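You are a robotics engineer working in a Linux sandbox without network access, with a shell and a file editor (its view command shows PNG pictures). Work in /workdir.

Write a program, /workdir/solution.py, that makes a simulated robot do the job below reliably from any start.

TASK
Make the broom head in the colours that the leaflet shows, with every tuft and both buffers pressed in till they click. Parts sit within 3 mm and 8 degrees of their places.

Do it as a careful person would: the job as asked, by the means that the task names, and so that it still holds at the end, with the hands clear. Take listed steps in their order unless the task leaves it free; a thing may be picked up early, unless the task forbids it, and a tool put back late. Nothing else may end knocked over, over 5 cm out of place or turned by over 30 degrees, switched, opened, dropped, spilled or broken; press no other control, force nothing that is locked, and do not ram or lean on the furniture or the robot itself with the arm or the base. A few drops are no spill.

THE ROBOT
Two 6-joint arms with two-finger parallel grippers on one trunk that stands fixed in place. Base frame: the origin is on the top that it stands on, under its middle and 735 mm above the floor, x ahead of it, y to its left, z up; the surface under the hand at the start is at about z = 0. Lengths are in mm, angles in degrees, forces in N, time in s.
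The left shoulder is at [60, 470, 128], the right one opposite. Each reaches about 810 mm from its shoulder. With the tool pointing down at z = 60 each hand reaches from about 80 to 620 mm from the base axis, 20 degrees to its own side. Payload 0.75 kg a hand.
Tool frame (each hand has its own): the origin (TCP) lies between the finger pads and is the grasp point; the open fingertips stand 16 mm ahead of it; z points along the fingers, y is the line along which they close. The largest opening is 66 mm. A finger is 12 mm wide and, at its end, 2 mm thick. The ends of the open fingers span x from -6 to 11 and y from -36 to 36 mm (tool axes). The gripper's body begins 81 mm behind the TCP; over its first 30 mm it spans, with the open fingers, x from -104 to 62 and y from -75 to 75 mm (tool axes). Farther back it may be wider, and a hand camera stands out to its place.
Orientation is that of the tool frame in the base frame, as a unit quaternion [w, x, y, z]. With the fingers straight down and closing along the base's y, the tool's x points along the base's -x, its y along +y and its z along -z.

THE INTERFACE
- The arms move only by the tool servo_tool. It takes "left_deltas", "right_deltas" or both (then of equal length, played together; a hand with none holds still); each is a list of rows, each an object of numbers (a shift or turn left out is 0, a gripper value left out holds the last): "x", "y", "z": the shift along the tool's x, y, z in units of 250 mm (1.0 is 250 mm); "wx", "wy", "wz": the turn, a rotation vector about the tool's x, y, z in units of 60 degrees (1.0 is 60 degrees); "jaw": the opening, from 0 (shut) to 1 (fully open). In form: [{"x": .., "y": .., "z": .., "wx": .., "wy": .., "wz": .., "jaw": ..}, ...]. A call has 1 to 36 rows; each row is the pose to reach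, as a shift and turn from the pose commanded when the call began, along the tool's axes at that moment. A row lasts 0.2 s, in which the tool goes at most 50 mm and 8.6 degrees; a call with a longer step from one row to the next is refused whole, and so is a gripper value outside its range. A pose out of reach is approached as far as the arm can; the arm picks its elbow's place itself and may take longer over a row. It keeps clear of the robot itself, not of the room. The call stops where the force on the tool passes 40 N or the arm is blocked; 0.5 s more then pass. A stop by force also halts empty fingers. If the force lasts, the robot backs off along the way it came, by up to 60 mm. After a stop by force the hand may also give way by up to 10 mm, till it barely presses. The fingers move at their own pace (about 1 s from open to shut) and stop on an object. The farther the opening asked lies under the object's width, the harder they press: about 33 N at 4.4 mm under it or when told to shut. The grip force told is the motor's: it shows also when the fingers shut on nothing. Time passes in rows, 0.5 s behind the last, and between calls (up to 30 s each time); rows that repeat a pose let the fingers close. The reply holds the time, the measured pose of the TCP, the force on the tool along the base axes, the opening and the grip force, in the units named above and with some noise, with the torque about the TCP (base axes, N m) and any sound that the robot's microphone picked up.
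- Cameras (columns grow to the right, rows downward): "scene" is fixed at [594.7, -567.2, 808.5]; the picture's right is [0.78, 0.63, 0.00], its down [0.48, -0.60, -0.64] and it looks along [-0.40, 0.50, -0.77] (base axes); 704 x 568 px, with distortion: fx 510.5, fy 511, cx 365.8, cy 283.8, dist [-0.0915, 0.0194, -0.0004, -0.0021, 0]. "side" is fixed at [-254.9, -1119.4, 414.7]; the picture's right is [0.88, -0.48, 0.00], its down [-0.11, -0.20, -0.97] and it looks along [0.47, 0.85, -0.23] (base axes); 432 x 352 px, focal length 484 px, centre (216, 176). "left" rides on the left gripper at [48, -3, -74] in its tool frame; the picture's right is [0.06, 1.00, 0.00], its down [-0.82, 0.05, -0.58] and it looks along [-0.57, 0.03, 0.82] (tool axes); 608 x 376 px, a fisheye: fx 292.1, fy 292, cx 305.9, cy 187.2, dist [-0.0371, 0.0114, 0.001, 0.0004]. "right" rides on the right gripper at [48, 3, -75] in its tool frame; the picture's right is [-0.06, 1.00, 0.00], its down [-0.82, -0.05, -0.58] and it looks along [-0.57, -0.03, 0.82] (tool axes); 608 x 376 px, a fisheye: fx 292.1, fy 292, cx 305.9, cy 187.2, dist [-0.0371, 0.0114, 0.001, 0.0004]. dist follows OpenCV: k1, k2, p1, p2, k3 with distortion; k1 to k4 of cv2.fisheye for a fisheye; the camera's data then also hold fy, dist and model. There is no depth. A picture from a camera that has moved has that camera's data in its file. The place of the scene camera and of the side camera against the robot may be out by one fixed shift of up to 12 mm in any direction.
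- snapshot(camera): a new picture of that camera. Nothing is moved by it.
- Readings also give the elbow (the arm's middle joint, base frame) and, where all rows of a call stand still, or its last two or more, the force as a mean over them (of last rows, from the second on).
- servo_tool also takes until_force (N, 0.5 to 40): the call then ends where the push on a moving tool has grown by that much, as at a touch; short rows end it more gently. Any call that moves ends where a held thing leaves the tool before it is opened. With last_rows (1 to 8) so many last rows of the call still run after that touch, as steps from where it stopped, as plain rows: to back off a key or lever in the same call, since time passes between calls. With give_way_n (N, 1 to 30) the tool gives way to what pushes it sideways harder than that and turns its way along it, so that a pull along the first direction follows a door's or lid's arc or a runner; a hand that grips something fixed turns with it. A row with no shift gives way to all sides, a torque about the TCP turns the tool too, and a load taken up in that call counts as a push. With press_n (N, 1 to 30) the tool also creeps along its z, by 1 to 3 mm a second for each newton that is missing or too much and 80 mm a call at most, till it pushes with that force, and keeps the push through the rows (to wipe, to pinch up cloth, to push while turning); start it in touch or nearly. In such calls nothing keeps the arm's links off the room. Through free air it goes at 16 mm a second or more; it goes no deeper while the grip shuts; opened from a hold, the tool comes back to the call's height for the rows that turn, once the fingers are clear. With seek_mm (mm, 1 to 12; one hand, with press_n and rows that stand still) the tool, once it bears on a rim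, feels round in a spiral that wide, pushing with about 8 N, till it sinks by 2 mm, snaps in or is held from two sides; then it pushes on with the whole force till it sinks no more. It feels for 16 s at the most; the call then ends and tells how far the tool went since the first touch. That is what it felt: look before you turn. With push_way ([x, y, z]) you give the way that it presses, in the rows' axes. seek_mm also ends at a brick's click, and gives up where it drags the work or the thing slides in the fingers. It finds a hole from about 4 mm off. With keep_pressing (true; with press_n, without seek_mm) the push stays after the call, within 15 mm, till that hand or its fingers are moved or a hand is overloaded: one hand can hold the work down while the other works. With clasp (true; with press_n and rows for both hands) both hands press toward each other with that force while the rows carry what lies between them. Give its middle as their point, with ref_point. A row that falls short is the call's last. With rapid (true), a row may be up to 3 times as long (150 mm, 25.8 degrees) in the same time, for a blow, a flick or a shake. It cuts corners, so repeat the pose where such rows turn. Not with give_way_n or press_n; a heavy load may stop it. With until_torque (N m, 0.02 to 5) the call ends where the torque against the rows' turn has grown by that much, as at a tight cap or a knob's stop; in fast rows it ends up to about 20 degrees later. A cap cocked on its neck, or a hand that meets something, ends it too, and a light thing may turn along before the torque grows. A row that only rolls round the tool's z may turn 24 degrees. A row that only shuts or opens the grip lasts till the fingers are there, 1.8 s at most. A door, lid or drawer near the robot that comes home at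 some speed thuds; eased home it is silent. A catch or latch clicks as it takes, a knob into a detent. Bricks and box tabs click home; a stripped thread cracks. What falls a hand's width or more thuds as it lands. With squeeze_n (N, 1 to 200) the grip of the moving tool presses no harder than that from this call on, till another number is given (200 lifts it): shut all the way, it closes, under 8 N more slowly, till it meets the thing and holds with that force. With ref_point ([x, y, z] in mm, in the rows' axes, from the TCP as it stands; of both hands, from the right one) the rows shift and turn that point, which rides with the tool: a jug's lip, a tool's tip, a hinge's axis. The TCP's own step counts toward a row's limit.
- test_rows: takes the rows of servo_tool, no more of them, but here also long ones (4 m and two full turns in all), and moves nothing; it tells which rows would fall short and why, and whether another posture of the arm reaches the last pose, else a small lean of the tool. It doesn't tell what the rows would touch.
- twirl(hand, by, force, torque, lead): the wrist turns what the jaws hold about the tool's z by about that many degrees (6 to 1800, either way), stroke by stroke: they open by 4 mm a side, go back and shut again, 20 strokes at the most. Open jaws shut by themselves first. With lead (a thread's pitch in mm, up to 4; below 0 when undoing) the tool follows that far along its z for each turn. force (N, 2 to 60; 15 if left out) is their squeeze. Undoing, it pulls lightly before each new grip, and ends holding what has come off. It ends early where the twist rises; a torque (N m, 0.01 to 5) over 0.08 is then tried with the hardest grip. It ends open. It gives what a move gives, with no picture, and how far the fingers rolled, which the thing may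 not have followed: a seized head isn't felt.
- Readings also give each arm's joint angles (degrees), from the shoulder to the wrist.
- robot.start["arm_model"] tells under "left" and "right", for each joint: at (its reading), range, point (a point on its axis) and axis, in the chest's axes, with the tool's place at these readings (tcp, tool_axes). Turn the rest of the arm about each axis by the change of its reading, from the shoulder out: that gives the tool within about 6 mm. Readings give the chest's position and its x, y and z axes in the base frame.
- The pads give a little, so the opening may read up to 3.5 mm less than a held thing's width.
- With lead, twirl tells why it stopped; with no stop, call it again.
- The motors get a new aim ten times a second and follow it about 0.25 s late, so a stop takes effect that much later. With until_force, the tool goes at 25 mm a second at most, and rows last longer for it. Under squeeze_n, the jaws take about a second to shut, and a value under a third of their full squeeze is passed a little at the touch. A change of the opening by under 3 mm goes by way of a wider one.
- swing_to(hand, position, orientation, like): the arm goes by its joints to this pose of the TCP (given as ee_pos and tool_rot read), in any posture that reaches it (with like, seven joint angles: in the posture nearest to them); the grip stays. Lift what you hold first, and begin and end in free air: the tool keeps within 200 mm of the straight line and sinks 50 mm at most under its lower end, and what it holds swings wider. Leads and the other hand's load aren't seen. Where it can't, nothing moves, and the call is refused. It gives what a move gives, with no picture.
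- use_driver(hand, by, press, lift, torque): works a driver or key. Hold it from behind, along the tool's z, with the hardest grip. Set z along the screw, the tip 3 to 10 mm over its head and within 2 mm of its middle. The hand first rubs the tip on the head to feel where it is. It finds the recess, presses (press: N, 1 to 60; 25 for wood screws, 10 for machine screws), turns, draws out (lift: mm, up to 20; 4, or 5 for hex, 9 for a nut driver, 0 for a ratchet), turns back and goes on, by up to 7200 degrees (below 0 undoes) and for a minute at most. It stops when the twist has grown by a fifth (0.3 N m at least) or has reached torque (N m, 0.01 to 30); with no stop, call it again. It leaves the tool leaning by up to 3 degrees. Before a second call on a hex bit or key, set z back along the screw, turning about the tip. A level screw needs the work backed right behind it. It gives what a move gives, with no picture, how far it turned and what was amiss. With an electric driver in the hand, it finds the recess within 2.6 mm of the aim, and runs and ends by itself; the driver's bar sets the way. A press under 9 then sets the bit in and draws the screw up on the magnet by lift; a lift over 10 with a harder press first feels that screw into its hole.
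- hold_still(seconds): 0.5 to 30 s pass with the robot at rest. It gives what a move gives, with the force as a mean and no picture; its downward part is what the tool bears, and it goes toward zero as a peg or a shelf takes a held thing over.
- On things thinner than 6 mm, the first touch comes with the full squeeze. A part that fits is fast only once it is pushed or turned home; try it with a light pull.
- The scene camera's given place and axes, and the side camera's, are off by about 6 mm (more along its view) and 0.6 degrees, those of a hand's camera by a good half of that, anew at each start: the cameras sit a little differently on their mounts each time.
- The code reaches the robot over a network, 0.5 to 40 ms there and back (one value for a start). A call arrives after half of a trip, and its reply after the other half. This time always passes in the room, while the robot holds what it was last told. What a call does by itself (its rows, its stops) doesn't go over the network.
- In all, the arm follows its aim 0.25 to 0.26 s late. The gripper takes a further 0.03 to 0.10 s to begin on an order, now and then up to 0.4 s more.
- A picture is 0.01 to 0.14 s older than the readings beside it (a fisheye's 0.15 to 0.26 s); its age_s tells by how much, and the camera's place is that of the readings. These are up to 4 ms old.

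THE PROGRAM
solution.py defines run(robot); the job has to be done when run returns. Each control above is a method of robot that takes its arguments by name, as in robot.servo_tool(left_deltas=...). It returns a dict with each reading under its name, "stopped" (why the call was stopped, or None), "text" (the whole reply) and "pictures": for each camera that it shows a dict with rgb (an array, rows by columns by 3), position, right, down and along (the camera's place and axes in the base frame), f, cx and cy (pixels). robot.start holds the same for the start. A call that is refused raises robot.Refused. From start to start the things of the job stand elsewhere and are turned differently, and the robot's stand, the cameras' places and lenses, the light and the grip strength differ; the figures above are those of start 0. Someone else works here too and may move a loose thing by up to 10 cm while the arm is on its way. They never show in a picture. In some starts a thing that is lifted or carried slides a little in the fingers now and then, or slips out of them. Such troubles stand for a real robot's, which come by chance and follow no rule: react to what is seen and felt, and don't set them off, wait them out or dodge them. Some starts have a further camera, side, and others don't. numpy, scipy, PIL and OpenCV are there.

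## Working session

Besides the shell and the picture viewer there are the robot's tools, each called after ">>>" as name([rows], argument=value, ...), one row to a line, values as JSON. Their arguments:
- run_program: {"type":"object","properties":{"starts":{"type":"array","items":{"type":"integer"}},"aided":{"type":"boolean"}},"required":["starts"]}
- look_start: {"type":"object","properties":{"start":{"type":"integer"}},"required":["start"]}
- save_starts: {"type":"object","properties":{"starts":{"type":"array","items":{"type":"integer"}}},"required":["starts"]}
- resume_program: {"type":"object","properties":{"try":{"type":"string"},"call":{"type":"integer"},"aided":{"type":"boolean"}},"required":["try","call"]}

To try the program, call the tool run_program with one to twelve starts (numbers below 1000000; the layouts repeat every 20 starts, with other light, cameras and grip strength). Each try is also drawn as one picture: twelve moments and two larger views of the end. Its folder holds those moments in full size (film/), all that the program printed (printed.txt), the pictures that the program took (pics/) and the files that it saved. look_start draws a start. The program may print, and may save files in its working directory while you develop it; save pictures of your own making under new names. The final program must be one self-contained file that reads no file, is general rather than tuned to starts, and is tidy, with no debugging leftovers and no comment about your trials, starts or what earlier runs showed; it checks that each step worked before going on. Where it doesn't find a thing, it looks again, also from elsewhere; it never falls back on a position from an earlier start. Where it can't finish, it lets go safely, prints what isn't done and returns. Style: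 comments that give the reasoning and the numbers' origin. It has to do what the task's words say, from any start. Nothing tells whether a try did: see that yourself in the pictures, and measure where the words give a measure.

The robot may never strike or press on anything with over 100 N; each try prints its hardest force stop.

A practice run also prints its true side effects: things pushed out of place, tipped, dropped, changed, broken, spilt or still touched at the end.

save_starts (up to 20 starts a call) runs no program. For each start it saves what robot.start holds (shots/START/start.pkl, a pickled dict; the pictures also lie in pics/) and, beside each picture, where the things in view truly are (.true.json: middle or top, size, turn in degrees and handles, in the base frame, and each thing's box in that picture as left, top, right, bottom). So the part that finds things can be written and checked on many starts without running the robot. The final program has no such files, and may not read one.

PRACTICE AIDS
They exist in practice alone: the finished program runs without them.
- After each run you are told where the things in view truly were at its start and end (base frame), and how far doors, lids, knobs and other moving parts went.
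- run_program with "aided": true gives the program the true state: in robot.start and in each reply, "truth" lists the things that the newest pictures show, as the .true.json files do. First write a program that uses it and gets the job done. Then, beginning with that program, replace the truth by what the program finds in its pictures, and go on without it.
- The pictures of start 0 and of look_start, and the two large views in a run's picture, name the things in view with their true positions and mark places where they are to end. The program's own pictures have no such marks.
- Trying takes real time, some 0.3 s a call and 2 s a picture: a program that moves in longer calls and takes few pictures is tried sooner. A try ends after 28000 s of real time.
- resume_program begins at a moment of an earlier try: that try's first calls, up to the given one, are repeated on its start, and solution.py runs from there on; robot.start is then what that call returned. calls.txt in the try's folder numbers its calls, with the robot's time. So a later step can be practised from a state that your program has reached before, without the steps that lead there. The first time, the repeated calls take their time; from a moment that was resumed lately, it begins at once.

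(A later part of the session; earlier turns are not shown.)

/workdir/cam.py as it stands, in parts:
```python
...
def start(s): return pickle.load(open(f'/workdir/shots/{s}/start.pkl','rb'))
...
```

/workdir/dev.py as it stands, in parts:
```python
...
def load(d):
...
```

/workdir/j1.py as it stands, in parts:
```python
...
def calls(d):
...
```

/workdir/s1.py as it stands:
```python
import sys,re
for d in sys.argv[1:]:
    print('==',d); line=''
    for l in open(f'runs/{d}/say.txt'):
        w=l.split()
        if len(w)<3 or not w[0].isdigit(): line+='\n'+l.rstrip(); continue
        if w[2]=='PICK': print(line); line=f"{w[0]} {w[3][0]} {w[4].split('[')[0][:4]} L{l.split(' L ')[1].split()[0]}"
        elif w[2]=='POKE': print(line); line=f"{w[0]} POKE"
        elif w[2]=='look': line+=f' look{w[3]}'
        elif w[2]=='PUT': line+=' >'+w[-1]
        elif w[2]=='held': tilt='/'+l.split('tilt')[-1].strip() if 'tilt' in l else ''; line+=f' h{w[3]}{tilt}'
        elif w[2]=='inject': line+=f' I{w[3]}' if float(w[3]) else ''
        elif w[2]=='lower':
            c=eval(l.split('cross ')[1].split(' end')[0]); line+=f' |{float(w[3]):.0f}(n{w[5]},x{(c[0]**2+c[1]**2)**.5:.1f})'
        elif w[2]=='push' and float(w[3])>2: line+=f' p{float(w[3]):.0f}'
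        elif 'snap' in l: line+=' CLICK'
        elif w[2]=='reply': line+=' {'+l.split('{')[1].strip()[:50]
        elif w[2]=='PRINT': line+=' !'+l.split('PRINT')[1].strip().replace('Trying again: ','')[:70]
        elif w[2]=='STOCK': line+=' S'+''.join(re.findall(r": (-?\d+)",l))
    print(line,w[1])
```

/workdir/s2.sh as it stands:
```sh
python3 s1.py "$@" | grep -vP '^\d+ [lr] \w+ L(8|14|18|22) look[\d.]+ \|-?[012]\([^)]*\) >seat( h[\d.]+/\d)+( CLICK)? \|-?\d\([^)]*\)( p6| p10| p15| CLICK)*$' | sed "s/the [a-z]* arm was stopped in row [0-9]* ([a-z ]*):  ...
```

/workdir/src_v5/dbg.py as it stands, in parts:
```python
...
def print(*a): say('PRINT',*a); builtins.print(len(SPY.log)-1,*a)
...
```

>>> run_program(starts=[20,22,23,24,29,32,33,34,35,36,37,38], aided=true)

```text
start 20: the program ran to its end; ended at 1591 s after 1269 calls; force stops 0; side effects: none; picture: runs/023_start20/film.png
truly, at the start (base frame, mm): cream tuft middle [442.0, 222.0, 52.0], turned -105.0 degrees; cream tuft middle [431.0, 50.0, 52.0], turned -146.0 degrees; cream tuft middle [492.0, -181.0, 52.0], turned 169.0 degrees; cream tuft middle [389.0, 356.0, 52.0], turned -37.0 degrees; cream tuft middle [277.0, 340.0, 52.0], turned -142.0 degrees; cream tuft middle [489.0, 203.0, 52.0], turned -110.0 degrees; golden tuft middle [475.0, -134.0, 52.0], turned 113.0 degrees; golden tuft middle [426.0, -136.0, 52.0], turned 140.0 degrees; golden tuft middle [291.0, -349.0, 52.0], turned -60.0 degrees; golden tuft middle [508.0, -299.0, 52.0], turned -86.0 degrees; dark brown tuft middle [419.0, 3.0, 52.0], turned 23.0 degrees; dark brown tuft middle [422.0, -411.0, 52.0], turned 90.0 degrees; dark brown tuft middle [336.0, -424.0, 52.0], turned -122.0 degrees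; dark brown tuft middle [322.0, 185.0, 52.0], turned -77.0 degrees; rubber buffer middle [288.0, 245.0, 20.0], turned -88.0 degrees; rubber buffer middle [316.0, -281.0, 20.0], turned 147.0 degrees
truly, at the end (base frame, mm): cream tuft middle [239.0, -74.0, 62.0], turned 165.0 degrees; cream tuft middle [281.0, -74.0, 62.0], turned -161.0 degrees; cream tuft middle [239.0, -34.0, 62.0], turned 82.0 degrees; cream tuft middle [281.0, 6.0, 62.0], turned -159.0 degrees; cream tuft middle [239.0, 6.0, 62.0], turned -173.0 degrees; cream tuft middle [281.0, -34.0, 62.0], turned -170.0 degrees; golden tuft middle [239.0, 46.0, 62.0], turned 159.0 degrees; golden tuft middle [239.0, -114.0, 62.0], turned 169.0 degrees; golden tuft middle [281.0, -114.0, 62.0], turned -60.0 degrees; golden tuft middle [281.0, 46.0, 62.0], turned -14.0 degrees; dark brown tuft middle [238.0, 86.0, 62.0], turned 27.0 degrees; dark brown tuft middle [239.0, -154.0, 62.0], turned 165.0 degrees; dark brown tuft middle [281.0, -154.0, 62.0], turned 14.0 degrees; dark brown tuft middle [280.0, 86.0, 62.0], turned -79.0 degrees; rubber buffer middle [259.0, 129.0, 30.0], turned -74.0 degrees; rubber buffer middle [260.0, -197.0, 30.0], turned 114.0 degrees
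259 Trying again: the right arm was stopped in row 9 (right hand): the held thing left the tool; the commanded pose is now the measured one
907 Trying again: the buffer part is no longer where it was
1006 Trying again: no dark part is found that can be brought to a seat
1137 Trying again: no dark part is found that can be brought to a seat
1269 Not sure: the dark part at [ 243. -153.] was pressed, but gave no click.
1269 Not sure: the dark part at [ 243. -153.] was pressed, but gave no click.

start 22: the program ran to its end; ended at 1168 s after 841 calls; force stops 0; side effects: none; picture: runs/023_start22/film.png
truly, at the start (base frame, mm): cream tuft middle [315.0, 30.0, 52.0], turned -79.0 degrees; cream tuft middle [290.0, 110.0, 52.0], turned 170.0 degrees; cream tuft middle [408.0, -75.0, 52.0], turned 79.0 degrees; cream tuft middle [435.0, 35.0, 52.0], turned 155.0 degrees; cream tuft middle [454.0, 342.0, 52.0], turned 130.0 degrees; cream tuft middle [321.0, 452.0, 25.0], turned 166.0 degrees; golden tuft middle [416.0, -357.0, 52.0], turned -175.0 degrees; golden tuft middle [273.0, -348.0, 52.0], turned -45.0 degrees; golden tuft middle [506.0, -306.0, 10.0], turned -104.0 degrees; golden tuft middle [375.0, 78.0, 52.0], turned 131.0 degrees; dark brown tuft middle [430.0, 267.0, 52.0], turned 114.0 degrees; dark brown tuft middle [346.0, -71.0, 52.0], turned 156.0 degrees; dark brown tuft middle [411.0, -278.0, 52.0], turned 69.0 degrees; dark brown tuft middle [225.0, 237.0, 52.0], turned 134.0 degrees; rubber buffer middle [428.0, -199.0, 20.0], turned -149.0 degrees; rubber buffer middle [437.0, 94.0, 20.0], turned 83.0 degrees
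truly, at the end (base frame, mm): cream tuft middle [230.0, 15.0, 62.0], turned -110.0 degrees; cream tuft middle [188.0, 54.0, 62.0], turned -101.0 degrees; cream tuft middle [230.0, -25.0, 62.0], turned -178.0 degrees; cream tuft middle [188.0, -26.0, 62.0], turned -143.0 degrees; cream tuft middle [230.0, 55.0, 62.0], turned 70.0 degrees; cream tuft middle [188.0, 14.0, 62.0], turned -10.0 degrees; golden tuft middle [231.0, -65.0, 62.0], turned -145.0 degrees; golden tuft middle [188.0, 94.0, 62.0], turned -45.0 degrees; golden tuft middle [189.0, -66.0, 62.0], turned 150.0 degrees; golden tuft middle [230.0, 95.0, 62.0], turned 38.0 degrees; dark brown tuft middle [230.0, 135.0, 62.0], turned 84.0 degrees; dark brown tuft middle [189.0, -106.0, 62.0], turned 125.0 degrees; dark brown tuft middle [231.0, -105.0, 62.0], turned 175.0 degrees; dark brown tuft middle [188.0, 134.0, 62.0], turned 88.0 degrees; rubber buffer middle [210.0, -148.0, 30.0], turned -152.0 degrees; rubber buffer middle [209.0, 178.0, 30.0], turned 82.0 degrees
277 Trying again: no cream part is found that can be brought to a seat
334 Trying again: something is in the fingers' way to the cream part
841 Done: all tufts and both buffers clicked home.

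start 23: the program ran to its end; ended at 1056 s after 773 calls; force stops 0; side effects: none; picture: runs/023_start23/film.png
truly, at the start (base frame, mm): cream tuft middle [487.0, 211.0, 52.0], turned -67.0 degrees; cream tuft middle [484.0, 343.0, 52.0], turned -44.0 degrees; cream tuft middle [327.0, -199.0, 52.0], turned 157.0 degrees; cream tuft middle [471.0, 126.0, 52.0], turned -56.0 degrees; cream tuft middle [448.0, 414.0, 52.0], turned 27.0 degrees; cream tuft middle [309.0, 393.0, 52.0], turned -132.0 degrees; golden tuft middle [302.0, -382.0, 10.0], turned -2.0 degrees; golden tuft middle [416.0, -11.0, 52.0], turned 68.0 degrees; golden tuft middle [354.0, 34.0, 52.0], turned 53.0 degrees; golden tuft middle [475.0, -173.0, 52.0], turned 92.0 degrees; dark brown tuft middle [272.0, 268.0, 52.0], turned -97.0 degrees; dark brown tuft middle [415.0, 80.0, 52.0], turned -34.0 degrees; dark brown tuft middle [489.0, -104.0, 52.0], turned -31.0 degrees; dark brown tuft middle [259.0, 400.0, 52.0], turned -53.0 degrees; rubber buffer middle [414.0, 154.0, 20.0], turned -115.0 degrees; rubber buffer middle [273.0, -189.0, 20.0], turned -20.0 degrees
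truly, at the end (base frame, mm): cream tuft middle [281.0, 65.0, 62.0], turned -159.0 degrees; cream tuft middle [281.0, 25.0, 62.0], turned 179.0 degrees; cream tuft middle [239.0, 25.0, 62.0], turned 157.0 degrees; cream tuft middle [239.0, 65.0, 62.0], turned -103.0 degrees; cream tuft middle [280.0, 105.0, 62.0], turned -96.0 degrees; cream tuft middle [238.0, 105.0, 62.0], turned -134.0 degrees; golden tuft middle [239.0, -15.0, 62.0], turned 147.0 degrees; golden tuft middle [280.0, 145.0, 62.0], turned 37.0 degrees; golden tuft middle [238.0, 145.0, 62.0], turned 82.0 degrees; golden tuft middle [281.0, -15.0, 62.0], turned 152.0 degrees; dark brown tuft middle [239.0, -55.0, 62.0], turned 157.0 degrees; dark brown tuft middle [238.0, 185.0, 62.0], turned -81.0 degrees; dark brown tuft middle [281.0, -55.0, 62.0], turned 45.0 degrees; dark brown tuft middle [280.0, 185.0, 62.0], turned 156.0 degrees; rubber buffer middle [259.0, 228.0, 30.0], turned 160.0 degrees; rubber buffer middle [260.0, -98.0, 30.0], turned -51.0 degrees
681 Trying again: the fingers did not close on the buffer part
773 Done: all tufts and both buffers clicked home.

start 24: the program ran to its end; ended at 1919 s after 1361 calls; force stops 0; side effects: none; picture: runs/023_start24/film.png
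truly, at the start (base frame, mm): cream tuft middle [381.0, -48.0, 52.0], turned -168.0 degrees; cream tuft middle [240.0, 211.0, 52.0], turned -54.0 degrees; cream tuft middle [421.0, 83.0, 52.0], turned 175.0 degrees; cream tuft middle [245.0, 151.0, 52.0], turned -162.0 degrees; cream tuft middle [320.0, 304.0, 52.0], turned -134.0 degrees; cream tuft middle [347.0, -101.0, 52.0], turned 178.0 degrees; golden tuft middle [411.0, -305.0, 52.0], turned 75.0 degrees; golden tuft middle [405.0, -253.0, 52.0], turned 108.0 degrees; golden tuft middle [422.0, -372.0, 52.0], turned -88.0 degrees; golden tuft middle [423.0, -165.0, 52.0], turned 92.0 degrees; dark brown tuft middle [394.0, -120.0, 52.0], turned -95.0 degrees; dark brown tuft middle [314.0, -463.0, 52.0], turned 100.0 degrees; dark brown tuft middle [365.0, -172.0, 52.0], turned -16.0 degrees; dark brown tuft middle [428.0, 215.0, 52.0], turned -132.0 degrees; rubber buffer middle [378.0, 297.0, 20.0], turned -9.0 degrees; rubber buffer middle [238.0, -326.0, 20.0], turned 39.0 degrees
truly, at the end (base frame, mm): cream tuft middle [231.0, -125.0, 62.0], turned -140.0 degrees; cream tuft middle [240.0, 211.0, 52.0], turned -54.0 degrees; cream tuft middle [231.0, -85.0, 62.0], turned 129.0 degrees; cream tuft middle [188.0, -45.0, 62.0], turned -72.0 degrees; cream tuft middle [230.0, -45.0, 62.0], turned 137.0 degrees; cream tuft middle [189.0, -85.0, 62.0], turned 178.0 degrees; golden tuft middle [230.0, -5.0, 62.0], turned 91.0 degrees; golden tuft middle [189.0, -165.0, 62.0], turned 87.0 degrees; golden tuft middle [231.0, -165.0, 62.0], turned -59.0 degrees; golden tuft middle [188.0, -5.0, 62.0], turned 46.0 degrees; dark brown tuft middle [188.0, -125.0, 62.0], turned -63.0 degrees; dark brown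 tuft middle [231.0, -205.0, 62.0], turned -109.0 degrees; dark brown tuft middle [189.0, -205.0, 62.0], turned 28.0 degrees; dark brown tuft middle [230.0, 35.0, 62.0], turned 137.0 degrees; rubber buffer middle [378.0, 297.0, 20.0], turned -9.0 degrees; rubber buffer middle [238.0, -326.0, 20.0], turned 39.0 degrees
575 Trying again: no dark part is found that can be brought to a seat
662 Trying again: no dark part is found that can be brought to a seat
749 Trying again: no dark part is found that can be brought to a seat
836 Trying again: no dark part is found that can be brought to a seat
923 Trying again: no dark part is found that can be brought to a seat
1010 Trying again: no dark part is found that can be brought to a seat
1097 Trying again: no dark part is found that can be brought to a seat
1184 Trying again: no dark part is found that can be brought to a seat
1271 Trying again: no dark part is found that can be brought to a seat
1358 Stopped: no dark part is found that can be brought to a seat
1361 Not done: 1 dark part(s) are not set.
1361 Not done: 2 buffer part(s) are not set.
1361 Not sure: the cream part at [ 189. -128.] was pressed, but gave no click.

start 29: the program ran to its end; ended at 854 s after 656 calls; force stops 0; side effects: none; picture: runs/023_start29/film.png
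truly, at the start (base frame, mm): cream tuft middle [452.0, 340.0, 52.0], turned -78.0 degrees; cream tuft middle [361.0, 122.0, 52.0], turned 134.0 degrees; cream tuft middle [228.0, -289.0, 52.0], turned 108.0 degrees; cream tuft middle [400.0, 395.0, 52.0], turned -144.0 degrees; cream tuft middle [391.0, 336.0, 52.0], turned -155.0 degrees; cream tuft middle [408.0, -68.0, 52.0], turned -7.0 degrees; golden tuft middle [279.0, 15.0, 52.0], turned -84.0 degrees; golden tuft middle [276.0, -153.0, 52.0], turned 132.0 degrees; golden tuft middle [424.0, -225.0, 52.0], turned 25.0 degrees; golden tuft middle [223.0, -220.0, 52.0], turned -64.0 degrees; dark brown tuft middle [415.0, 151.0, 52.0], turned 148.0 degrees; dark brown tuft middle [278.0, -268.0, 52.0], turned 126.0 degrees; dark brown tuft middle [418.0, -176.0, 52.0], turned -169.0 degrees; dark brown tuft middle [434.0, 77.0, 52.0], turned 123.0 degrees; rubber buffer middle [342.0, 16.0, 20.0], turned 40.0 degrees; rubber buffer middle [429.0, 19.0, 20.0], turned -80.0 degrees
truly, at the end (base frame, mm): cream tuft middle [189.0, 55.0, 62.0], turned -93.0 degrees; cream tuft middle [189.0, 15.0, 62.0], turned 41.0 degrees; cream tuft middle [189.0, -25.0, 62.0], turned 108.0 degrees; cream tuft middle [231.0, 55.0, 62.0], turned 157.0 degrees; cream tuft middle [231.0, -25.0, 62.0], turned 175.0 degrees; cream tuft middle [231.0, 15.0, 62.0], turned 37.0 degrees; golden tuft middle [231.0, 95.0, 62.0], turned -69.0 degrees; golden tuft middle [189.0, -65.0, 62.0], turned 114.0 degrees; golden tuft middle [231.0, -65.0, 62.0], turned 39.0 degrees; golden tuft middle [189.0, 95.0, 62.0], turned -79.0 degrees; dark brown tuft middle [231.0, 135.0, 62.0], turned 103.0 degrees; dark brown tuft middle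 [231.0, -105.0, 62.0], turned 125.0 degrees; dark brown tuft middle [189.0, -105.0, 62.0], turned 159.0 degrees; dark brown tuft middle [189.0, 135.0, 62.0], turned 93.0 degrees; rubber buffer middle [210.0, -148.0, 30.0], turned 40.0 degrees; rubber buffer middle [210.0, 178.0, 30.0], turned -172.0 degrees
656 Done: all tufts and both buffers clicked home.

start 32: the program ran to its end; ended at 852 s after 669 calls; force stops 0; side effects: none; picture: runs/023_start32/film.png
truly, at the start (base frame, mm): cream tuft middle [422.0, 74.0, 52.0], turned 76.0 degrees; cream tuft middle [275.0, 317.0, 52.0], turned -63.0 degrees; cream tuft middle [419.0, -140.0, 52.0], turned -67.0 degrees; cream tuft middle [267.0, 188.0, 52.0], turned 20.0 degrees; cream tuft middle [481.0, 192.0, 52.0], turned 25.0 degrees; cream tuft middle [272.0, 232.0, 52.0], turned 5.0 degrees; golden tuft middle [321.0, -345.0, 52.0], turned 75.0 degrees; golden tuft middle [311.0, -281.0, 52.0], turned 76.0 degrees; golden tuft middle [370.0, -430.0, 52.0], turned -7.0 degrees; golden tuft middle [490.0, -261.0, 52.0], turned 14.0 degrees; dark brown tuft middle [383.0, 29.0, 52.0], turned -152.0 degrees; dark brown tuft middle [263.0, -248.0, 52.0], turned -157.0 degrees; dark brown tuft middle [465.0, -129.0, 52.0], turned -171.0 degrees; dark brown tuft middle [426.0, 341.0, 52.0], turned -63.0 degrees; rubber buffer middle [428.0, -59.0, 20.0], turned -34.0 degrees; rubber buffer middle [433.0, 6.0, 20.0], turned 96.0 degrees
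truly, at the end (base frame, mm): cream tuft middle [281.0, -75.0, 62.0], turned 136.0 degrees; cream tuft middle [281.0, 5.0, 62.0], turned -63.0 degrees; cream tuft middle [281.0, -35.0, 62.0], turned 8.0 degrees; cream tuft middle [239.0, -35.0, 62.0], turned 33.0 degrees; cream tuft middle [239.0, -75.0, 62.0], turned -37.0 degrees; cream tuft middle [239.0, 5.0, 62.0], turned 94.0 degrees; golden tuft middle [239.0, 45.0, 62.0], turned 78.0 degrees; golden tuft middle [239.0, -115.0, 62.0], turned 136.0 degrees; golden tuft middle [281.0, -115.0, 62.0], turned 113.0 degrees; golden tuft middle [281.0, 45.0, 62.0], turned 89.0 degrees; dark brown tuft middle [239.0, 85.0, 62.0], turned 176.0 degrees; dark brown tuft middle [281.0, -155.0, 62.0], turned -66.0 degrees; dark brown tuft middle [239.0, -155.0, 62.0], turned -126.0 degrees; dark brown tuft middle [281.0, 85.0, 62.0], turned -93.0 degrees; rubber buffer middle [260.0, -198.0, 30.0], turned -5.0 degrees; rubber buffer middle [260.0, 128.0, 30.0], turned 52.0 degrees
669 Done: all tufts and both buffers clicked home.

start 33: the program ran to its end; ended at 1221 s after 928 calls; force stops 0; side effects: none; picture: runs/023_start33/film.png
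truly, at the start (base frame, mm): cream tuft middle [327.0, 395.0, 52.0], turned -3.0 degrees; cream tuft middle [411.0, 212.0, 52.0], turned -13.0 degrees; cream tuft middle [435.0, -206.0, 52.0], turned 103.0 degrees; cream tuft middle [413.0, 134.0, 52.0], turned -26.0 degrees; cream tuft middle [391.0, 364.0, 52.0], turned 122.0 degrees; cream tuft middle [413.0, 271.0, 52.0], turned -137.0 degrees; golden tuft middle [411.0, -363.0, 52.0], turned 178.0 degrees; golden tuft middle [242.0, -207.0, 52.0], turned -128.0 degrees; golden tuft middle [318.0, 64.0, 52.0], turned -86.0 degrees; golden tuft middle [362.0, -87.0, 52.0], turned 80.0 degrees; dark brown tuft middle [258.0, 402.0, 52.0], turned -45.0 degrees; dark brown tuft middle [422.0, -36.0, 52.0], turned -82.0 degrees; dark brown tuft middle [440.0, -303.0, 52.0], turned -44.0 degrees; dark brown tuft middle [293.0, 20.0, 52.0], turned 0.0 degrees; rubber buffer middle [372.0, 70.0, 20.0], turned -175.0 degrees; rubber buffer middle [417.0, -137.0, 20.0], turned -42.0 degrees
truly, at the end (base frame, mm): cream tuft middle [231.0, 55.0, 62.0], turned -49.0 degrees; cream tuft middle [231.0, 15.0, 62.0], turned -29.0 degrees; cream tuft middle [189.0, -25.0, 62.0], turned 101.0 degrees; cream tuft middle [189.0, 15.0, 62.0], turned -87.0 degrees; cream tuft middle [189.0, 55.0, 62.0], turned 89.0 degrees; cream tuft middle [231.0, -25.0, 62.0], turned -166.0 degrees; golden tuft middle [231.0, -65.0, 62.0], turned -153.0 degrees; golden tuft middle [189.0, 95.0, 62.0], turned -144.0 degrees; golden tuft middle [231.0, 95.0, 62.0], turned -74.0 degrees; golden tuft middle [189.0, -65.0, 62.0], turned 109.0 degrees; dark brown tuft middle [230.0, 135.0, 62.0], turned 164.0 degrees; dark brown tuft middle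 [231.0, -105.0, 62.0], turned -9.0 degrees; dark brown tuft middle [189.0, -105.0, 62.0], turned 54.0 degrees; dark brown tuft middle [188.0, 135.0, 62.0], turned 76.0 degrees; rubber buffer middle [209.0, 178.0, 30.0], turned 158.0 degrees; rubber buffer middle [210.0, -148.0, 30.0], turned -43.0 degrees
467 Trying again: the right arm was stopped in row 9 (right hand): the held thing left the tool; the commanded pose is now the measured one
518 Trying again: something is in the fingers' way to the dark part
570 Trying again: something is in the fingers' way to the dark part
928 Done: all tufts and both buffers clicked home.

start 34: the program ran to its end; ended at 884 s after 681 calls; force stops 0; side effects: none; picture: runs/023_start34/film.png
truly, at the start (base frame, mm): cream tuft middle [330.0, 71.0, 52.0], turned -76.0 degrees; cream tuft middle [456.0, 285.0, 52.0], turned -85.0 degrees; cream tuft middle [459.0, -315.0, 52.0], turned -56.0 degrees; cream tuft middle [401.0, 448.0, 52.0], turned -60.0 degrees; cream tuft middle [456.0, 224.0, 52.0], turned -18.0 degrees; cream tuft middle [344.0, 476.0, 40.0], turned 80.0 degrees; golden tuft middle [341.0, -15.0, 52.0], turned -82.0 degrees; golden tuft middle [433.0, 169.0, 52.0], turned 173.0 degrees; golden tuft middle [289.0, -148.0, 52.0], turned 149.0 degrees; golden tuft middle [463.0, -161.0, 52.0], turned -102.0 degrees; dark brown tuft middle [406.0, 24.0, 52.0], turned 121.0 degrees; dark brown tuft middle [276.0, -219.0, 52.0], turned -97.0 degrees; dark brown tuft middle [308.0, -322.0, 52.0], turned 41.0 degrees; dark brown tuft middle [292.0, 277.0, 52.0], turned 50.0 degrees; rubber buffer middle [430.0, 87.0, 20.0], turned -153.0 degrees; rubber buffer middle [330.0,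 142.0, 20.0], turned -98.0 degrees
truly, at the end (base frame, mm): cream tuft middle [280.0, 65.0, 62.0], turned -122.0 degrees; cream tuft middle [238.0, 25.0, 62.0], turned -24.0 degrees; cream tuft middle [280.0, 25.0, 62.0], turned -56.0 degrees; cream tuft middle [238.0, 105.0, 62.0], turned -106.0 degrees; cream tuft middle [238.0, 65.0, 62.0], turned -33.0 degrees; cream tuft middle [280.0, 105.0, 62.0], turned 66.0 degrees; golden tuft middle [238.0, 145.0, 62.0], turned -158.0 degrees; golden tuft middle [280.0, 145.0, 62.0], turned 143.0 degrees; golden tuft middle [238.0, -15.0, 62.0], turned 133.0 degrees; golden tuft middle [280.0, -15.0, 62.0], turned -41.0 degrees; dark brown tuft middle [238.0, 185.0, 62.0], turned 91.0 degrees; dark brown tuft middle [238.0, -55.0, 62.0], turned -7.0 degrees; dark brown tuft middle [280.0, -55.0, 62.0], turned 40.0 degrees; dark brown tuft middle [280.0, 185.0, 62.0], turned 50.0 degrees; rubber buffer middle [259.0, -98.0, 30.0], turned -169.0 degrees; rubber buffer middle [259.0, 228.0, 30.0], turned -10.0 degrees
681 Done: all tufts and both buffers clicked home.

start 35: the program ran to its end; ended at 838 s after 656 calls; force stops 0; side effects: none; picture: runs/023_start35/film.png
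truly, at the start (base frame, mm): cream tuft middle [353.0, 372.0, 52.0], turned -119.0 degrees; cream tuft middle [279.0, 409.0, 52.0], turned -140.0 degrees; cream tuft middle [364.0, -46.0, 52.0], turned -149.0 degrees; cream tuft middle [411.0, 71.0, 52.0], turned -64.0 degrees; cream tuft middle [349.0, 84.0, 52.0], turned -32.0 degrees; cream tuft middle [411.0, 351.0, 52.0], turned 159.0 degrees; golden tuft middle [385.0, -346.0, 52.0], turned -101.0 degrees; golden tuft middle [296.0, -57.0, 52.0], turned -168.0 degrees; golden tuft middle [433.0, -190.0, 52.0], turned 146.0 degrees; golden tuft middle [411.0, -256.0, 52.0], turned -29.0 degrees; dark brown tuft middle [224.0, 235.0, 52.0], turned 110.0 degrees; dark brown tuft middle [433.0, -118.0, 52.0], turned -152.0 degrees; dark brown tuft middle [259.0, -339.0, 52.0], turned 74.0 degrees; dark brown tuft middle [262.0, 343.0, 52.0], turned 88.0 degrees; rubber buffer middle [318.0, 9.0, 20.0], turned 138.0 degrees; rubber buffer middle [237.0, -219.0, 20.0], turned -135.0 degrees
truly, at the end (base frame, mm): cream tuft middle [189.0, 55.0, 62.0], turned -58.0 degrees; cream tuft middle [231.0, 55.0, 62.0], turned -169.0 degrees; cream tuft middle [231.0, 15.0, 62.0], turned -89.0 degrees; cream tuft middle [189.0, 15.0, 62.0], turned -111.0 degrees; cream tuft middle [189.0, -25.0, 62.0], turned 10.0 degrees; cream tuft middle [231.0, -25.0, 62.0], turned 127.0 degrees; golden tuft middle [231.0, -65.0, 62.0], turned -87.0 degrees; golden tuft middle [230.0, 95.0, 62.0], turned 147.0 degrees; golden tuft middle [189.0, -65.0, 62.0], turned 115.0 degrees; golden tuft middle [188.0, 95.0, 62.0], turned -14.0 degrees; dark brown tuft middle [188.0, 135.0, 62.0], turned 63.0 degrees; dark brown tuft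 middle [189.0, -105.0, 62.0], turned -167.0 degrees; dark brown tuft middle [231.0, -105.0, 62.0], turned 58.0 degrees; dark brown tuft middle [230.0, 135.0, 62.0], turned -34.0 degrees; rubber buffer middle [209.0, 178.0, 30.0], turned -149.0 degrees; rubber buffer middle [210.0, -148.0, 30.0], turned -167.0 degrees
656 Done: all tufts and both buffers clicked home.

start 36: the program ran to its end; ended at 1048 s after 765 calls; force stops 0; side effects: none; picture: runs/023_start36/film.png
truly, at the start (base frame, mm): cream tuft middle [404.0, 281.0, 52.0], turned 103.0 degrees; cream tuft middle [387.0, 78.0, 52.0], turned 121.0 degrees; cream tuft middle [373.0, -376.0, 52.0], turned -75.0 degrees; cream tuft middle [369.0, 10.0, 52.0], turned -127.0 degrees; cream tuft middle [249.0, 398.0, 52.0], turned -146.0 degrees; cream tuft middle [352.0, 371.0, 52.0], turned 86.0 degrees; golden tuft middle [422.0, -312.0, 52.0], turned -2.0 degrees; golden tuft middle [417.0, -245.0, 52.0], turned -41.0 degrees; golden tuft middle [418.0, -137.0, 52.0], turned -73.0 degrees; golden tuft middle [335.0, -87.0, 52.0], turned 90.0 degrees; dark brown tuft middle [415.0, 328.0, 52.0], turned -148.0 degrees; dark brown tuft middle [319.0, -431.0, 10.0], turned 168.0 degrees; dark brown tuft middle [248.0, -204.0, 52.0], turned 23.0 degrees; dark brown tuft middle [437.0, 128.0, 52.0], turned 24.0 degrees; rubber buffer middle [252.0, 327.0, 20.0], turned 53.0 degrees; rubber buffer middle [243.0, 250.0, 20.0], turned 129.0 degrees
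truly, at the end (base frame, mm): cream tuft middle [189.0, -25.0, 62.0], turned -166.0 degrees; cream tuft middle [231.0, 15.0, 62.0], turned 75.0 degrees; cream tuft middle [231.0, -25.0, 62.0], turned 88.0 degrees; cream tuft middle [189.0, 15.0, 62.0], turned -166.0 degrees; cream tuft middle [230.0, 55.0, 62.0], turned 32.0 degrees; cream tuft middle [188.0, 55.0, 62.0], turned 54.0 degrees; golden tuft middle [231.0, -65.0, 62.0], turned 12.0 degrees; golden tuft middle [188.0, 95.0, 62.0], turned -26.0 degrees; golden tuft middle [189.0, -65.0, 62.0], turned -90.0 degrees; golden tuft middle [230.0, 95.0, 62.0], turned 88.0 degrees; dark brown tuft middle [230.0, 135.0, 62.0], turned 90.0 degrees; dark brown tuft middle [189.0, -105.0, 62.0], turned -19.0 degrees; dark brown tuft middle [231.0, -105.0, 62.0], turned 6.0 degrees; dark brown tuft middle [188.0, 135.0, 62.0], turned 30.0 degrees; rubber buffer middle [209.0, 178.0, 30.0], turned -85.0 degrees; rubber buffer middle [210.0, -148.0, 30.0], turned 159.0 degrees
675 Trying again: the fingers did not close on the buffer part
765 Done: all tufts and both buffers clicked home.

start 37: the program ran to its end; ended at 1400 s after 1036 calls; force stops 0; side effects: none; picture: runs/023_start37/film.png
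truly, at the start (base frame, mm): cream tuft middle [412.0, -139.0, 52.0], turned 32.0 degrees; cream tuft middle [369.0, 402.0, 27.0], turned -168.0 degrees; cream tuft middle [433.0, -52.0, 52.0], turned -178.0 degrees; cream tuft middle [250.0, 280.0, 52.0], turned -117.0 degrees; cream tuft middle [435.0, 312.0, 52.0], turned 66.0 degrees; cream tuft middle [293.0, 356.0, 52.0], turned -177.0 degrees; golden tuft middle [360.0, -49.0, 52.0], turned 97.0 degrees; golden tuft middle [361.0, 66.0, 52.0], turned -117.0 degrees; golden tuft middle [441.0, -297.0, 52.0], turned 152.0 degrees; golden tuft middle [430.0, 52.0, 52.0], turned -44.0 degrees; dark brown tuft middle [412.0, 217.0, 52.0], turned 13.0 degrees; dark brown tuft middle [250.0, -241.0, 52.0], turned 122.0 degrees; dark brown tuft middle [413.0, -186.0, 52.0], turned -159.0 degrees; dark brown tuft middle [418.0, 151.0, 52.0], turned 146.0 degrees; rubber buffer middle [318.0, -124.0, 20.0], turned -161.0 degrees; rubber buffer middle [252.0, -296.0, 20.0], turned -96.0 degrees
truly, at the end (base frame, mm): cream tuft middle [230.0, -75.0, 62.0], turned 105.0 degrees; cream tuft middle [188.0, -35.0, 62.0], turned 72.0 degrees; cream tuft middle [230.0, -35.0, 62.0], turned -117.0 degrees; cream tuft middle [188.0, -75.0, 62.0], turned -88.0 degrees; cream tuft middle [188.0, 5.0, 62.0], turned 50.0 degrees; cream tuft middle [230.0, 5.0, 62.0], turned 154.0 degrees; golden tuft middle [189.0, -115.0, 62.0], turned 82.0 degrees; golden tuft middle [230.0, 45.0, 62.0], turned -163.0 degrees; golden tuft middle [231.0, -115.0, 62.0], turned 167.0 degrees; golden tuft middle [188.0, 46.0, 63.0], turned -44.0 degrees; dark brown tuft middle [230.0, 85.0, 62.0], turned -3.0 degrees; dark brown tuft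 middle [231.0, -155.0, 62.0], turned 106.0 degrees; dark brown tuft middle [189.0, -155.0, 62.0], turned -115.0 degrees; dark brown tuft middle [188.0, 85.0, 62.0], turned 101.0 degrees; rubber buffer middle [209.0, 128.0, 30.0], turned 161.0 degrees; rubber buffer middle [210.0, -198.0, 30.0], turned -128.0 degrees
300 Trying again: something is in the fingers' way to the cream part
359 Trying again: the left arm was stopped in row 9 (left hand): the held thing left the tool; the commanded pose is now the measured one
455 Trying again: the left arm was stopped in row 9 (left hand): the held thing left the tool; the commanded pose is now the measured one
1036 Done: all tufts and both buffers clicked home.

start 38: the program ran to its end; ended at 869 s after 666 calls; force stops 0; side effects: none; picture: runs/023_start38/film.png
truly, at the start (base frame, mm): cream tuft middle [208.0, 173.0, 52.0], turned -41.0 degrees; cream tuft middle [368.0, 341.0, 52.0], turned 130.0 degrees; cream tuft middle [228.0, -294.0, 52.0], turned 103.0 degrees; cream tuft middle [237.0, 236.0, 52.0], turned 4.0 degrees; cream tuft middle [420.0, 188.0, 52.0], turned -73.0 degrees; cream tuft middle [412.0, 3.0, 52.0], turned -65.0 degrees; golden tuft middle [405.0, -89.0, 52.0], turned 22.0 degrees; golden tuft middle [408.0, 81.0, 52.0], turned -142.0 degrees; golden tuft middle [317.0, -394.0, 52.0], turned 2.0 degrees; golden tuft middle [436.0, -222.0, 52.0], turned 135.0 degrees; dark brown tuft middle [423.0, 267.0, 52.0], turned 85.0 degrees; dark brown tuft middle [339.0, -32.0, 52.0], turned 76.0 degrees; dark brown tuft middle [393.0, -273.0, 52.0], turned 57.0 degrees; dark brown tuft middle [401.0, 128.0, 52.0], turned -23.0 degrees; rubber buffer middle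 [351.0, 32.0, 20.0], turned 63.0 degrees; rubber buffer middle [279.0, 44.0, 20.0], turned 89.0 degrees
truly, at the end (base frame, mm): cream tuft middle [188.0, -75.0, 62.0], turned 35.0 degrees; cream tuft middle [230.0, 5.0, 62.0], turned -6.0 degrees; cream tuft middle [230.0, -75.0, 62.0], turned -122.0 degrees; cream tuft middle [188.0, 5.0, 62.0], turned 109.0 degrees; cream tuft middle [230.0, -35.0, 62.0], turned -88.0 degrees; cream tuft middle [188.0, -35.0, 62.0], turned -95.0 degrees; golden tuft middle [188.0, -115.0, 62.0], turned 23.0 degrees; golden tuft middle [188.0, 45.0, 62.0], turned -157.0 degrees; golden tuft middle [230.0, -115.0, 62.0], turned 16.0 degrees; golden tuft middle [230.0, 45.0, 62.0], turned 149.0 degrees; dark brown tuft middle [230.0, 85.0, 62.0], turned -22.0 degrees; dark brown tuft middle [188.0, -155.0, 62.0], turned 59.0 degrees; dark brown tuft middle [230.0, -155.0, 62.0], turned 72.0 degrees; dark brown tuft middle [188.0, 85.0, 62.0], turned -68.0 degrees; rubber buffer middle [209.0, -198.0, 30.0], turned 60.0 degrees; rubber buffer middle [209.0, 128.0, 30.0], turned 179.0 degrees
666 Done: all tufts and both buffers clicked home.
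```

```bash
cd /workdir; ./s2.sh 023_start{24,20,22,33,37} | cut -c1-200; grep -E "PICK.*cream|look.*cream|held.*cream" runs/023_start24/say.txt | tail -9 | cut -c1-170
```

```text
== 023_start24
 S0010
247 r crea L14 look0.93 |0(n4,x0.6) >seat h1.14/0 h1.17/0 |-0(n12,x2.0) p6 p10 p15 p20 p25
284 r crea L14 look1.08
287 POKE |1(n11,x0.2) p6 p10 p15 p20 p25
541 r dark L14 look0.94 |-0(n4,x0.3) >seat h0.96/1 h0.89/1 |0(n11,x1.2) p6 CLICK p10 !no dark plan S0010 S0010 !no dark plan S0010 S0010 !no dark plan S0010 S0010 !no dark plan S0010 S0010 !no dark pl
== 023_start20
 S0000
248 r crea L14 look0.93 |-0(n3,x0.6) >seat !SLIP
337 r crea L90 look0.98 |0(n11,x0.7) >lay0 |3(n13,x0.4)
378 r crea L42 look0.8
384 r crea L48 look0.77 |0(n8,x0.3) >rack h0.76/4 h0.75/3 |2(n20,x0.6)
526 r gold L14 look0.97 |0(n10,x1.0) >seat h1.01/2 h1.07/2 |43(n3,x8.2) h0.99/1 h1.05/2 |44(n3,x8.5) h0.97/1 h1.05/2 |45(n3,x7.3) h1.02/2 h1.07/2 |1(n25,x0.5) p6 p10 CLICK p15
834 l dark L14 look0.95 |-3(n3,x1.4) >seat h0.9/1 h0.96/2 |1(n11,x0.5) p6 p10 CLICK p15
900 r buff L8 look0.2 !the buffer gone S0000
951 r buff L8 look1.17 |-1(n8,x0.9) >seat h0.99/1 CLICK |0(n18,x0.6) !no dark plan S0010 S0000
1093 r dark L14 look0.93
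1096 POKE |0(n19,x0.3) p6 p10 p15 p20 p25 !no dark plan S0010 S0000
1224 r dark L14 look0.89
1227 POKE |1(n17,x0.4) p6 p10 p15 p20 p25 !Not sure: the dark part at [ 243. -153.] was pressed, but gave no clic !Not sure: the dark part at [ 243. -153.] was pressed, but gave no clic 1591s
== 023_start22
 S1000
248 l crea L14 look0.96 |0(n3,x0.1) >seat h0.94/1 h1.0/1 CLICK |-0(n10,x0.3) !no cream plan S0000
321 l crea L68 look0.9 |5(n4,x2.1) !something is in the fingers' way to the cream part S0000
378 l crea L35 look0.98 |0(n3,x0.6) >rack h0.98/3 h1.0/2 |1(n9,x0.4)
536 r gold L68 look1.12 |-0(n3,x0.2) >lay0 |-0(n5,x0.5)
561 r gold L42 look1.17 |-0(n4,x0.5) >rack h1.01/4 h1.02/4 |1(n11,x0.4)
794 l buff L8 look1.13 |1(n3,x0.5) >seat h1.02/0 CLICK |2(n11,x0.2) !Done: all tufts and both buffers clicked home. 1168s
== 023_start33
 S0000
455 r dark L14 look0.85 |0(n4,x0.8) >seat !SLIP
510 r dark L14 look0.89 |21(n3,x6.7) !something is in the fingers' way to the dark part S0000
562 r dark L14 look0.92 |26(n3,x6.7) !something is in the fingers' way to the dark part S0000
698 r dark L68 look0.92 |-0(n11,x1.7) >lay0 |-1(n11,x1.6)
736 r dark L42 look1.13 |0(n7,x0.4) >rack h0.97/6 h1.01/4 |1(n17,x1.0)
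864 l buff L8 look1.11 |-1(n3,x1.1) >seat h0.9/1 |13(n10,x1.1) h0.94/1 CLICK |1(n12,x1.4) !Done: all tufts and both buffers clicked home. 1221s
== 023_start37
 S0000
288 l crea L-90 look0.64 |20(n3,x2.8) !something is in the fingers' way to the cream part S0000
344 l crea L68 look1.08 |1(n3,x0.2) >lay0 !SLIP
402 l crea L-90 look1.07 |1(n8,x1.5) >lay0 |0(n11,x0.6)
436 l crea L42 look0.95 |0(n8,x0.6) !SLIP
499 l crea L35 look0.81
505 l crea L42 look0.83 |-0(n7,x0.4) >rack h0.96/4 h1.01/4 |2(n18,x0.7)
676 l gold L14 look0.9 |-0(n8,x0.7) >seat h0.99/0 h0.99/0 |1(n18,x0.7) p6 p10 p15 CLICK p20 {'heard': 'pop'}
949 r buff L8 look1.19 |-1(n6,x0.3) >lay0 |0(n6,x0.1)
975 l buff L8 look1.14 |0(n10,x0.3) >seat h0.99/1 CLICK |1(n18,x0.3) !Done: all tufts and both buffers clicked home. 1400s
250 339s   look 0.93 cream[394.1, -125.3, 12.0] truth-[-47.1, 24.3, 0.0] tilt 0 [0.93]
260 352s   held 1.14 cream[19.1, -0.1, 69.4][-0.24, 0.0, -0.97] gap 21.1 q [77.0, -80.0, 89.0, -11.0, 77.0, 80.0] truth-[44.4, 2.4, -95.8] tilt 0
263 355s   held 1.17 cream[18.6, -0.2, 69.9][-0.23, 0.01, -0.97] gap 21.1 q [76.0, -78.0, 96.0, -11.0, 68.0, 82.0] truth-[41.7, 3.1, -44.2] tilt 0
284 376s PICK right cream[188.8, -128.3, 22.0] L 14 q [63.0, -77.0, 104.0, 17.0, 54.0, -63.0]
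287 383s   look 1.08 cream[188.3, -129.9, 22.0] truth-[42.7, 4.9, 0.0] tilt 0 [1.1]
307 402s PICK right cream[347.5, -105.8, 12.0] L 14 q [47.0, -61.0, 83.0, 14.0, 56.0, -47.0]
310 406s   look 0.96 cream[346.8, -106.4, 12.0] truth-[0.2, 5.4, 0.0] tilt 0 [0.96]
319 417s   held 1.05 cream[18.4, -1.8, 70.3][-0.22, 0.03, -0.97] gap 21.4 q [69.0, -78.0, 87.0, 8.0, 68.0, -22.0] truth-[-0.2, 2.9, 1.7] tilt 2
322 420s   held 1.19 cream[18.0, -1.0, 70.2][-0.22, 0.02, -0.98] gap 21.4 q [68.0, -75.0, 93.0, 10.0, 60.0, -24.0] truth-[-0.7, 3.0, 2.2] tilt 1
```

```bash
cd /workdir && awk '$1>=700 && $1<=732' runs/023_start37/say.txt | cut -c1-170 | tail -14; python3 - <<'E'
import pickle,glob,collections
C=collections.Counter()
for f in glob.glob('/workdir/runs/02[13]_*/log.pkl')+glob.glob('/workdir/runs/01[89]_*/log.pkl'):
    L,K=pickle.load(open(f,'rb'))
    for n,k,r in L:
        if r.get('heard'): C[str(r['heard'])]+=1
        if 'pop' in str(r.get('heard')): print(f,r['text'][-300:])
print(C)
E
awk '{d=$2-p; p=$2; if(NR>270&&NR<400) printf "%s:%.1f%s ",$1,d,substr($4,1,2)}' runs/022_start22/calls.txt | cut -c1-1500
```

```text
715 1001s   lower 0.74 n 18 start [1.1, -2.8, 33.6] cross [-0.7, 0.0, 14.8] end [0.28, -0.68, 0.74] F [0.4, -1.6, 1.0]
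716 1002s     push 6.0 at [-0.2, -0.3, 1.6] F [-0.6, 1.4, 0.1]
717 1003s     push 10.0 at [-0.3, -0.2, 1.5] F [0.1, 1.3, 0.3]
718 1004s     push 15.0 at [-0.67, 0.15, -0.67] F [-0.3, 0.1, 1.8]
719 1005s    reply servo_tool {'heard': 'snap'}
719 1005s     push 20.0 at [-0.2, -0.1, -1.7] F [0.1, 2.4, 9.9]
720 1006s    reply servo_tool {'heard': 'pop'}
720 1006s     push 2.0 at [-0.1, -1.0, 1.9] F [-1.3, 1.1, -1.1]
722 1008s PICK right golden[362.8, -54.4, 12.0] L 14 q [53.0, -53.0, 72.0, 5.0, 56.0, -3.0]
726 1017s   look 0.94 golden[363.1, -55.0, 12.0] truth-[-3.1, 6.0, 0.0] tilt 0 [0.94]
/workdir/runs/023_start37/log.pkl p: 30.6
right_grasp_force: 0.0
right_joint angles: [3.9, -21.4, 0.0, 101.7, 3.0, 98.8, 9.0]
right_elbow: [6.0, -474.1, 428.9]
left joints allow a turn about the tool's z of: [200.0, -140.0]
chest position: [-0.1, -0.0, 128.1]
chest axes: [[1.0, 0.0, 0.0], [0.0, 1.0, 0.0], [0.0, 0.0, 1.0]]
heard: pop
Counter({'snap': 493, 'thud': 30, 'pop': 1})
271:0.9se 272:0.9se 273:1.0se 274:1.3se 275:1.1se 276:14.0se 277:1.8se 278:1.0ho 279:0.0sn 280:1.6se 281:1.0ho 282:0.0sn 283:2.7se 284:2.7se 285:1.0se 286:0.9se 287:1.0se 288:1.1se 289:0.9se 290:0.8se 291:1.2se 292:2.1se 293:5.3se 294:1.0ho 295:0.1sn 296:1.3se 297:1.0ho 298:0.0sn 299:1.4se 300:1.0ho 301:0.0sn 302:2.8se 303:1.0ho 304:0.0sn 305:1.4se 306:1.0ho 307:0.0sn 308:2.7se 309:1.0ho 310:0.1sn 311:1.3se 312:1.0ho 313:0.1sn 314:2.5se 315:1.0ho 316:0.0sn 317:1.4se 318:1.0ho 319:0.0sn 320:2.8se 321:1.0ho 322:0.0sn 323:4.6se 324:1.0ho 325:0.0sn 326:1.5se 327:1.0ho 328:0.1sn 329:4.5se 330:1.1ho 331:0.0sn 332:1.3se 333:1.0ho 334:0.1sn 335:28.8se 336:2.6se 337:1.0ho 338:0.0sn 339:1.6se 340:1.0ho 341:0.0sn 342:3.2se 343:2.5se 344:0.9se 345:1.0se 346:0.9se 347:0.9se 348:1.0se 349:0.9se 350:1.5se 351:2.4se 352:6.3se 353:3.6se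 354:2.7se 355:0.9se 356:1.0se 357:0.9se 358:0.9se 359:1.0se 360:0.9se 361:1.3se 362:1.8se 363:6.5se 364:1.0ho 365:0.0sn 366:1.6se 367:1.0ho 368:0.0sn 369:2.5se 370:2.7se 371:1.1se 372:0.9se 373:0.9se 374:1.0se 375:1.5se 376:2.3se 377:5.6se 378:1.0ho 379:0.0sn 380:1.9se 381:1.0ho 382:0.0sn 383:1.8se 384:0.9se 385:0.9se 386:1.0se 387:0.9se 388:0.9se 389:1.0se 390:0.9se 391:1.0se 392:0.9se 393:1.0se 394:0.9se 395:1.4se 396:1.5se 397:3.8se 398:1.0ho 399:0.1sn 
```

```bash
cd /workdir && python3 - <<'E'
R=[l.split() for l in open('/workdir/runs/022_start22/calls.txt')]; R=[r for r in R if r and r[0].isdigit()]
s=''.join(r[3][1] for r in R)
import re
for m in re.finditer(r'(e+on){10,}',s):
    pass
for m in re.finditer(r'(eon){10,}',s):
    i=m.start(); print(i,m.end(),' '.join(f"{R[k][0]}:{float(R[k][1])-float(R[k-1][1]):.1f}{R[k][3][:2]}" for k in range(max(1,i-22),i+1)))
E
head -3 runs/022_start22/calls.txt; awk '$1>=321 && $1<=335' runs/023_start22/say.txt | cut -c1-200
```

```text
2 62 2:1.6sw 3:3.8se
63 123 42:2.6se 43:1.0ho 44:0.0sn 45:1.4se 46:1.0ho 47:0.0sn 48:2.5se 49:1.1ho 50:0.0sn 51:4.5se 52:1.1ho 53:0.0sn 54:1.5se 55:1.0ho 56:0.1sn 57:4.7se 58:1.0ho 59:0.0sn 60:1.4se 61:1.0ho 62:0.0sn 63:7.5se 64:3.8se
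292 334 271:0.9se 272:0.9se 273:1.0se 274:1.3se 275:1.1se 276:14.0se 277:1.8se 278:1.0ho 279:0.0sn 280:1.6se 281:1.0ho 282:0.0sn 283:2.7se 284:2.7se 285:1.0se 286:0.9se 287:1.0se 288:1.1se 289:0.9se 290:0.8se 291:1.2se 292:2.1se 293:5.3se
1 1.8 s swing_to
2 3.4 s swing_to
3 7.2 s servo_tool
321 437s STOCK {'cream': 0, 'golden': 0, 'dark': 0, 'buffer': 0} golden[468.1, -304.9, 6.8][1.0, -0.02, 0.07] cream[326.8, 416.1, 6.2][0.08, 0.99, 0.11]
321 437s PICK left cream[326.8, 416.1, 6.2][0.08, 0.99, 0.11] L 68 q [16.0, -76.0, 121.0, -25.0, 54.0, -59.0]
328 464s   look 0.9 cream[329.7, 416.7, 4.7][-0.03, 0.93, 0.36] truth-[-7.6, -1.9, 5.8] tilt 58 [0.9, 0.86, 0.89, 0.68]
334 473s   lower 4.61 n 4 start [1.0, 1.0, 8.7] cross [2.1, 0.3, 4.6] end [2.1, 0.3, 4.6] F [-1.5, -1.2, 16.2]
334 473s PRINT Trying again: something is in the fingers' way to the cream part
```

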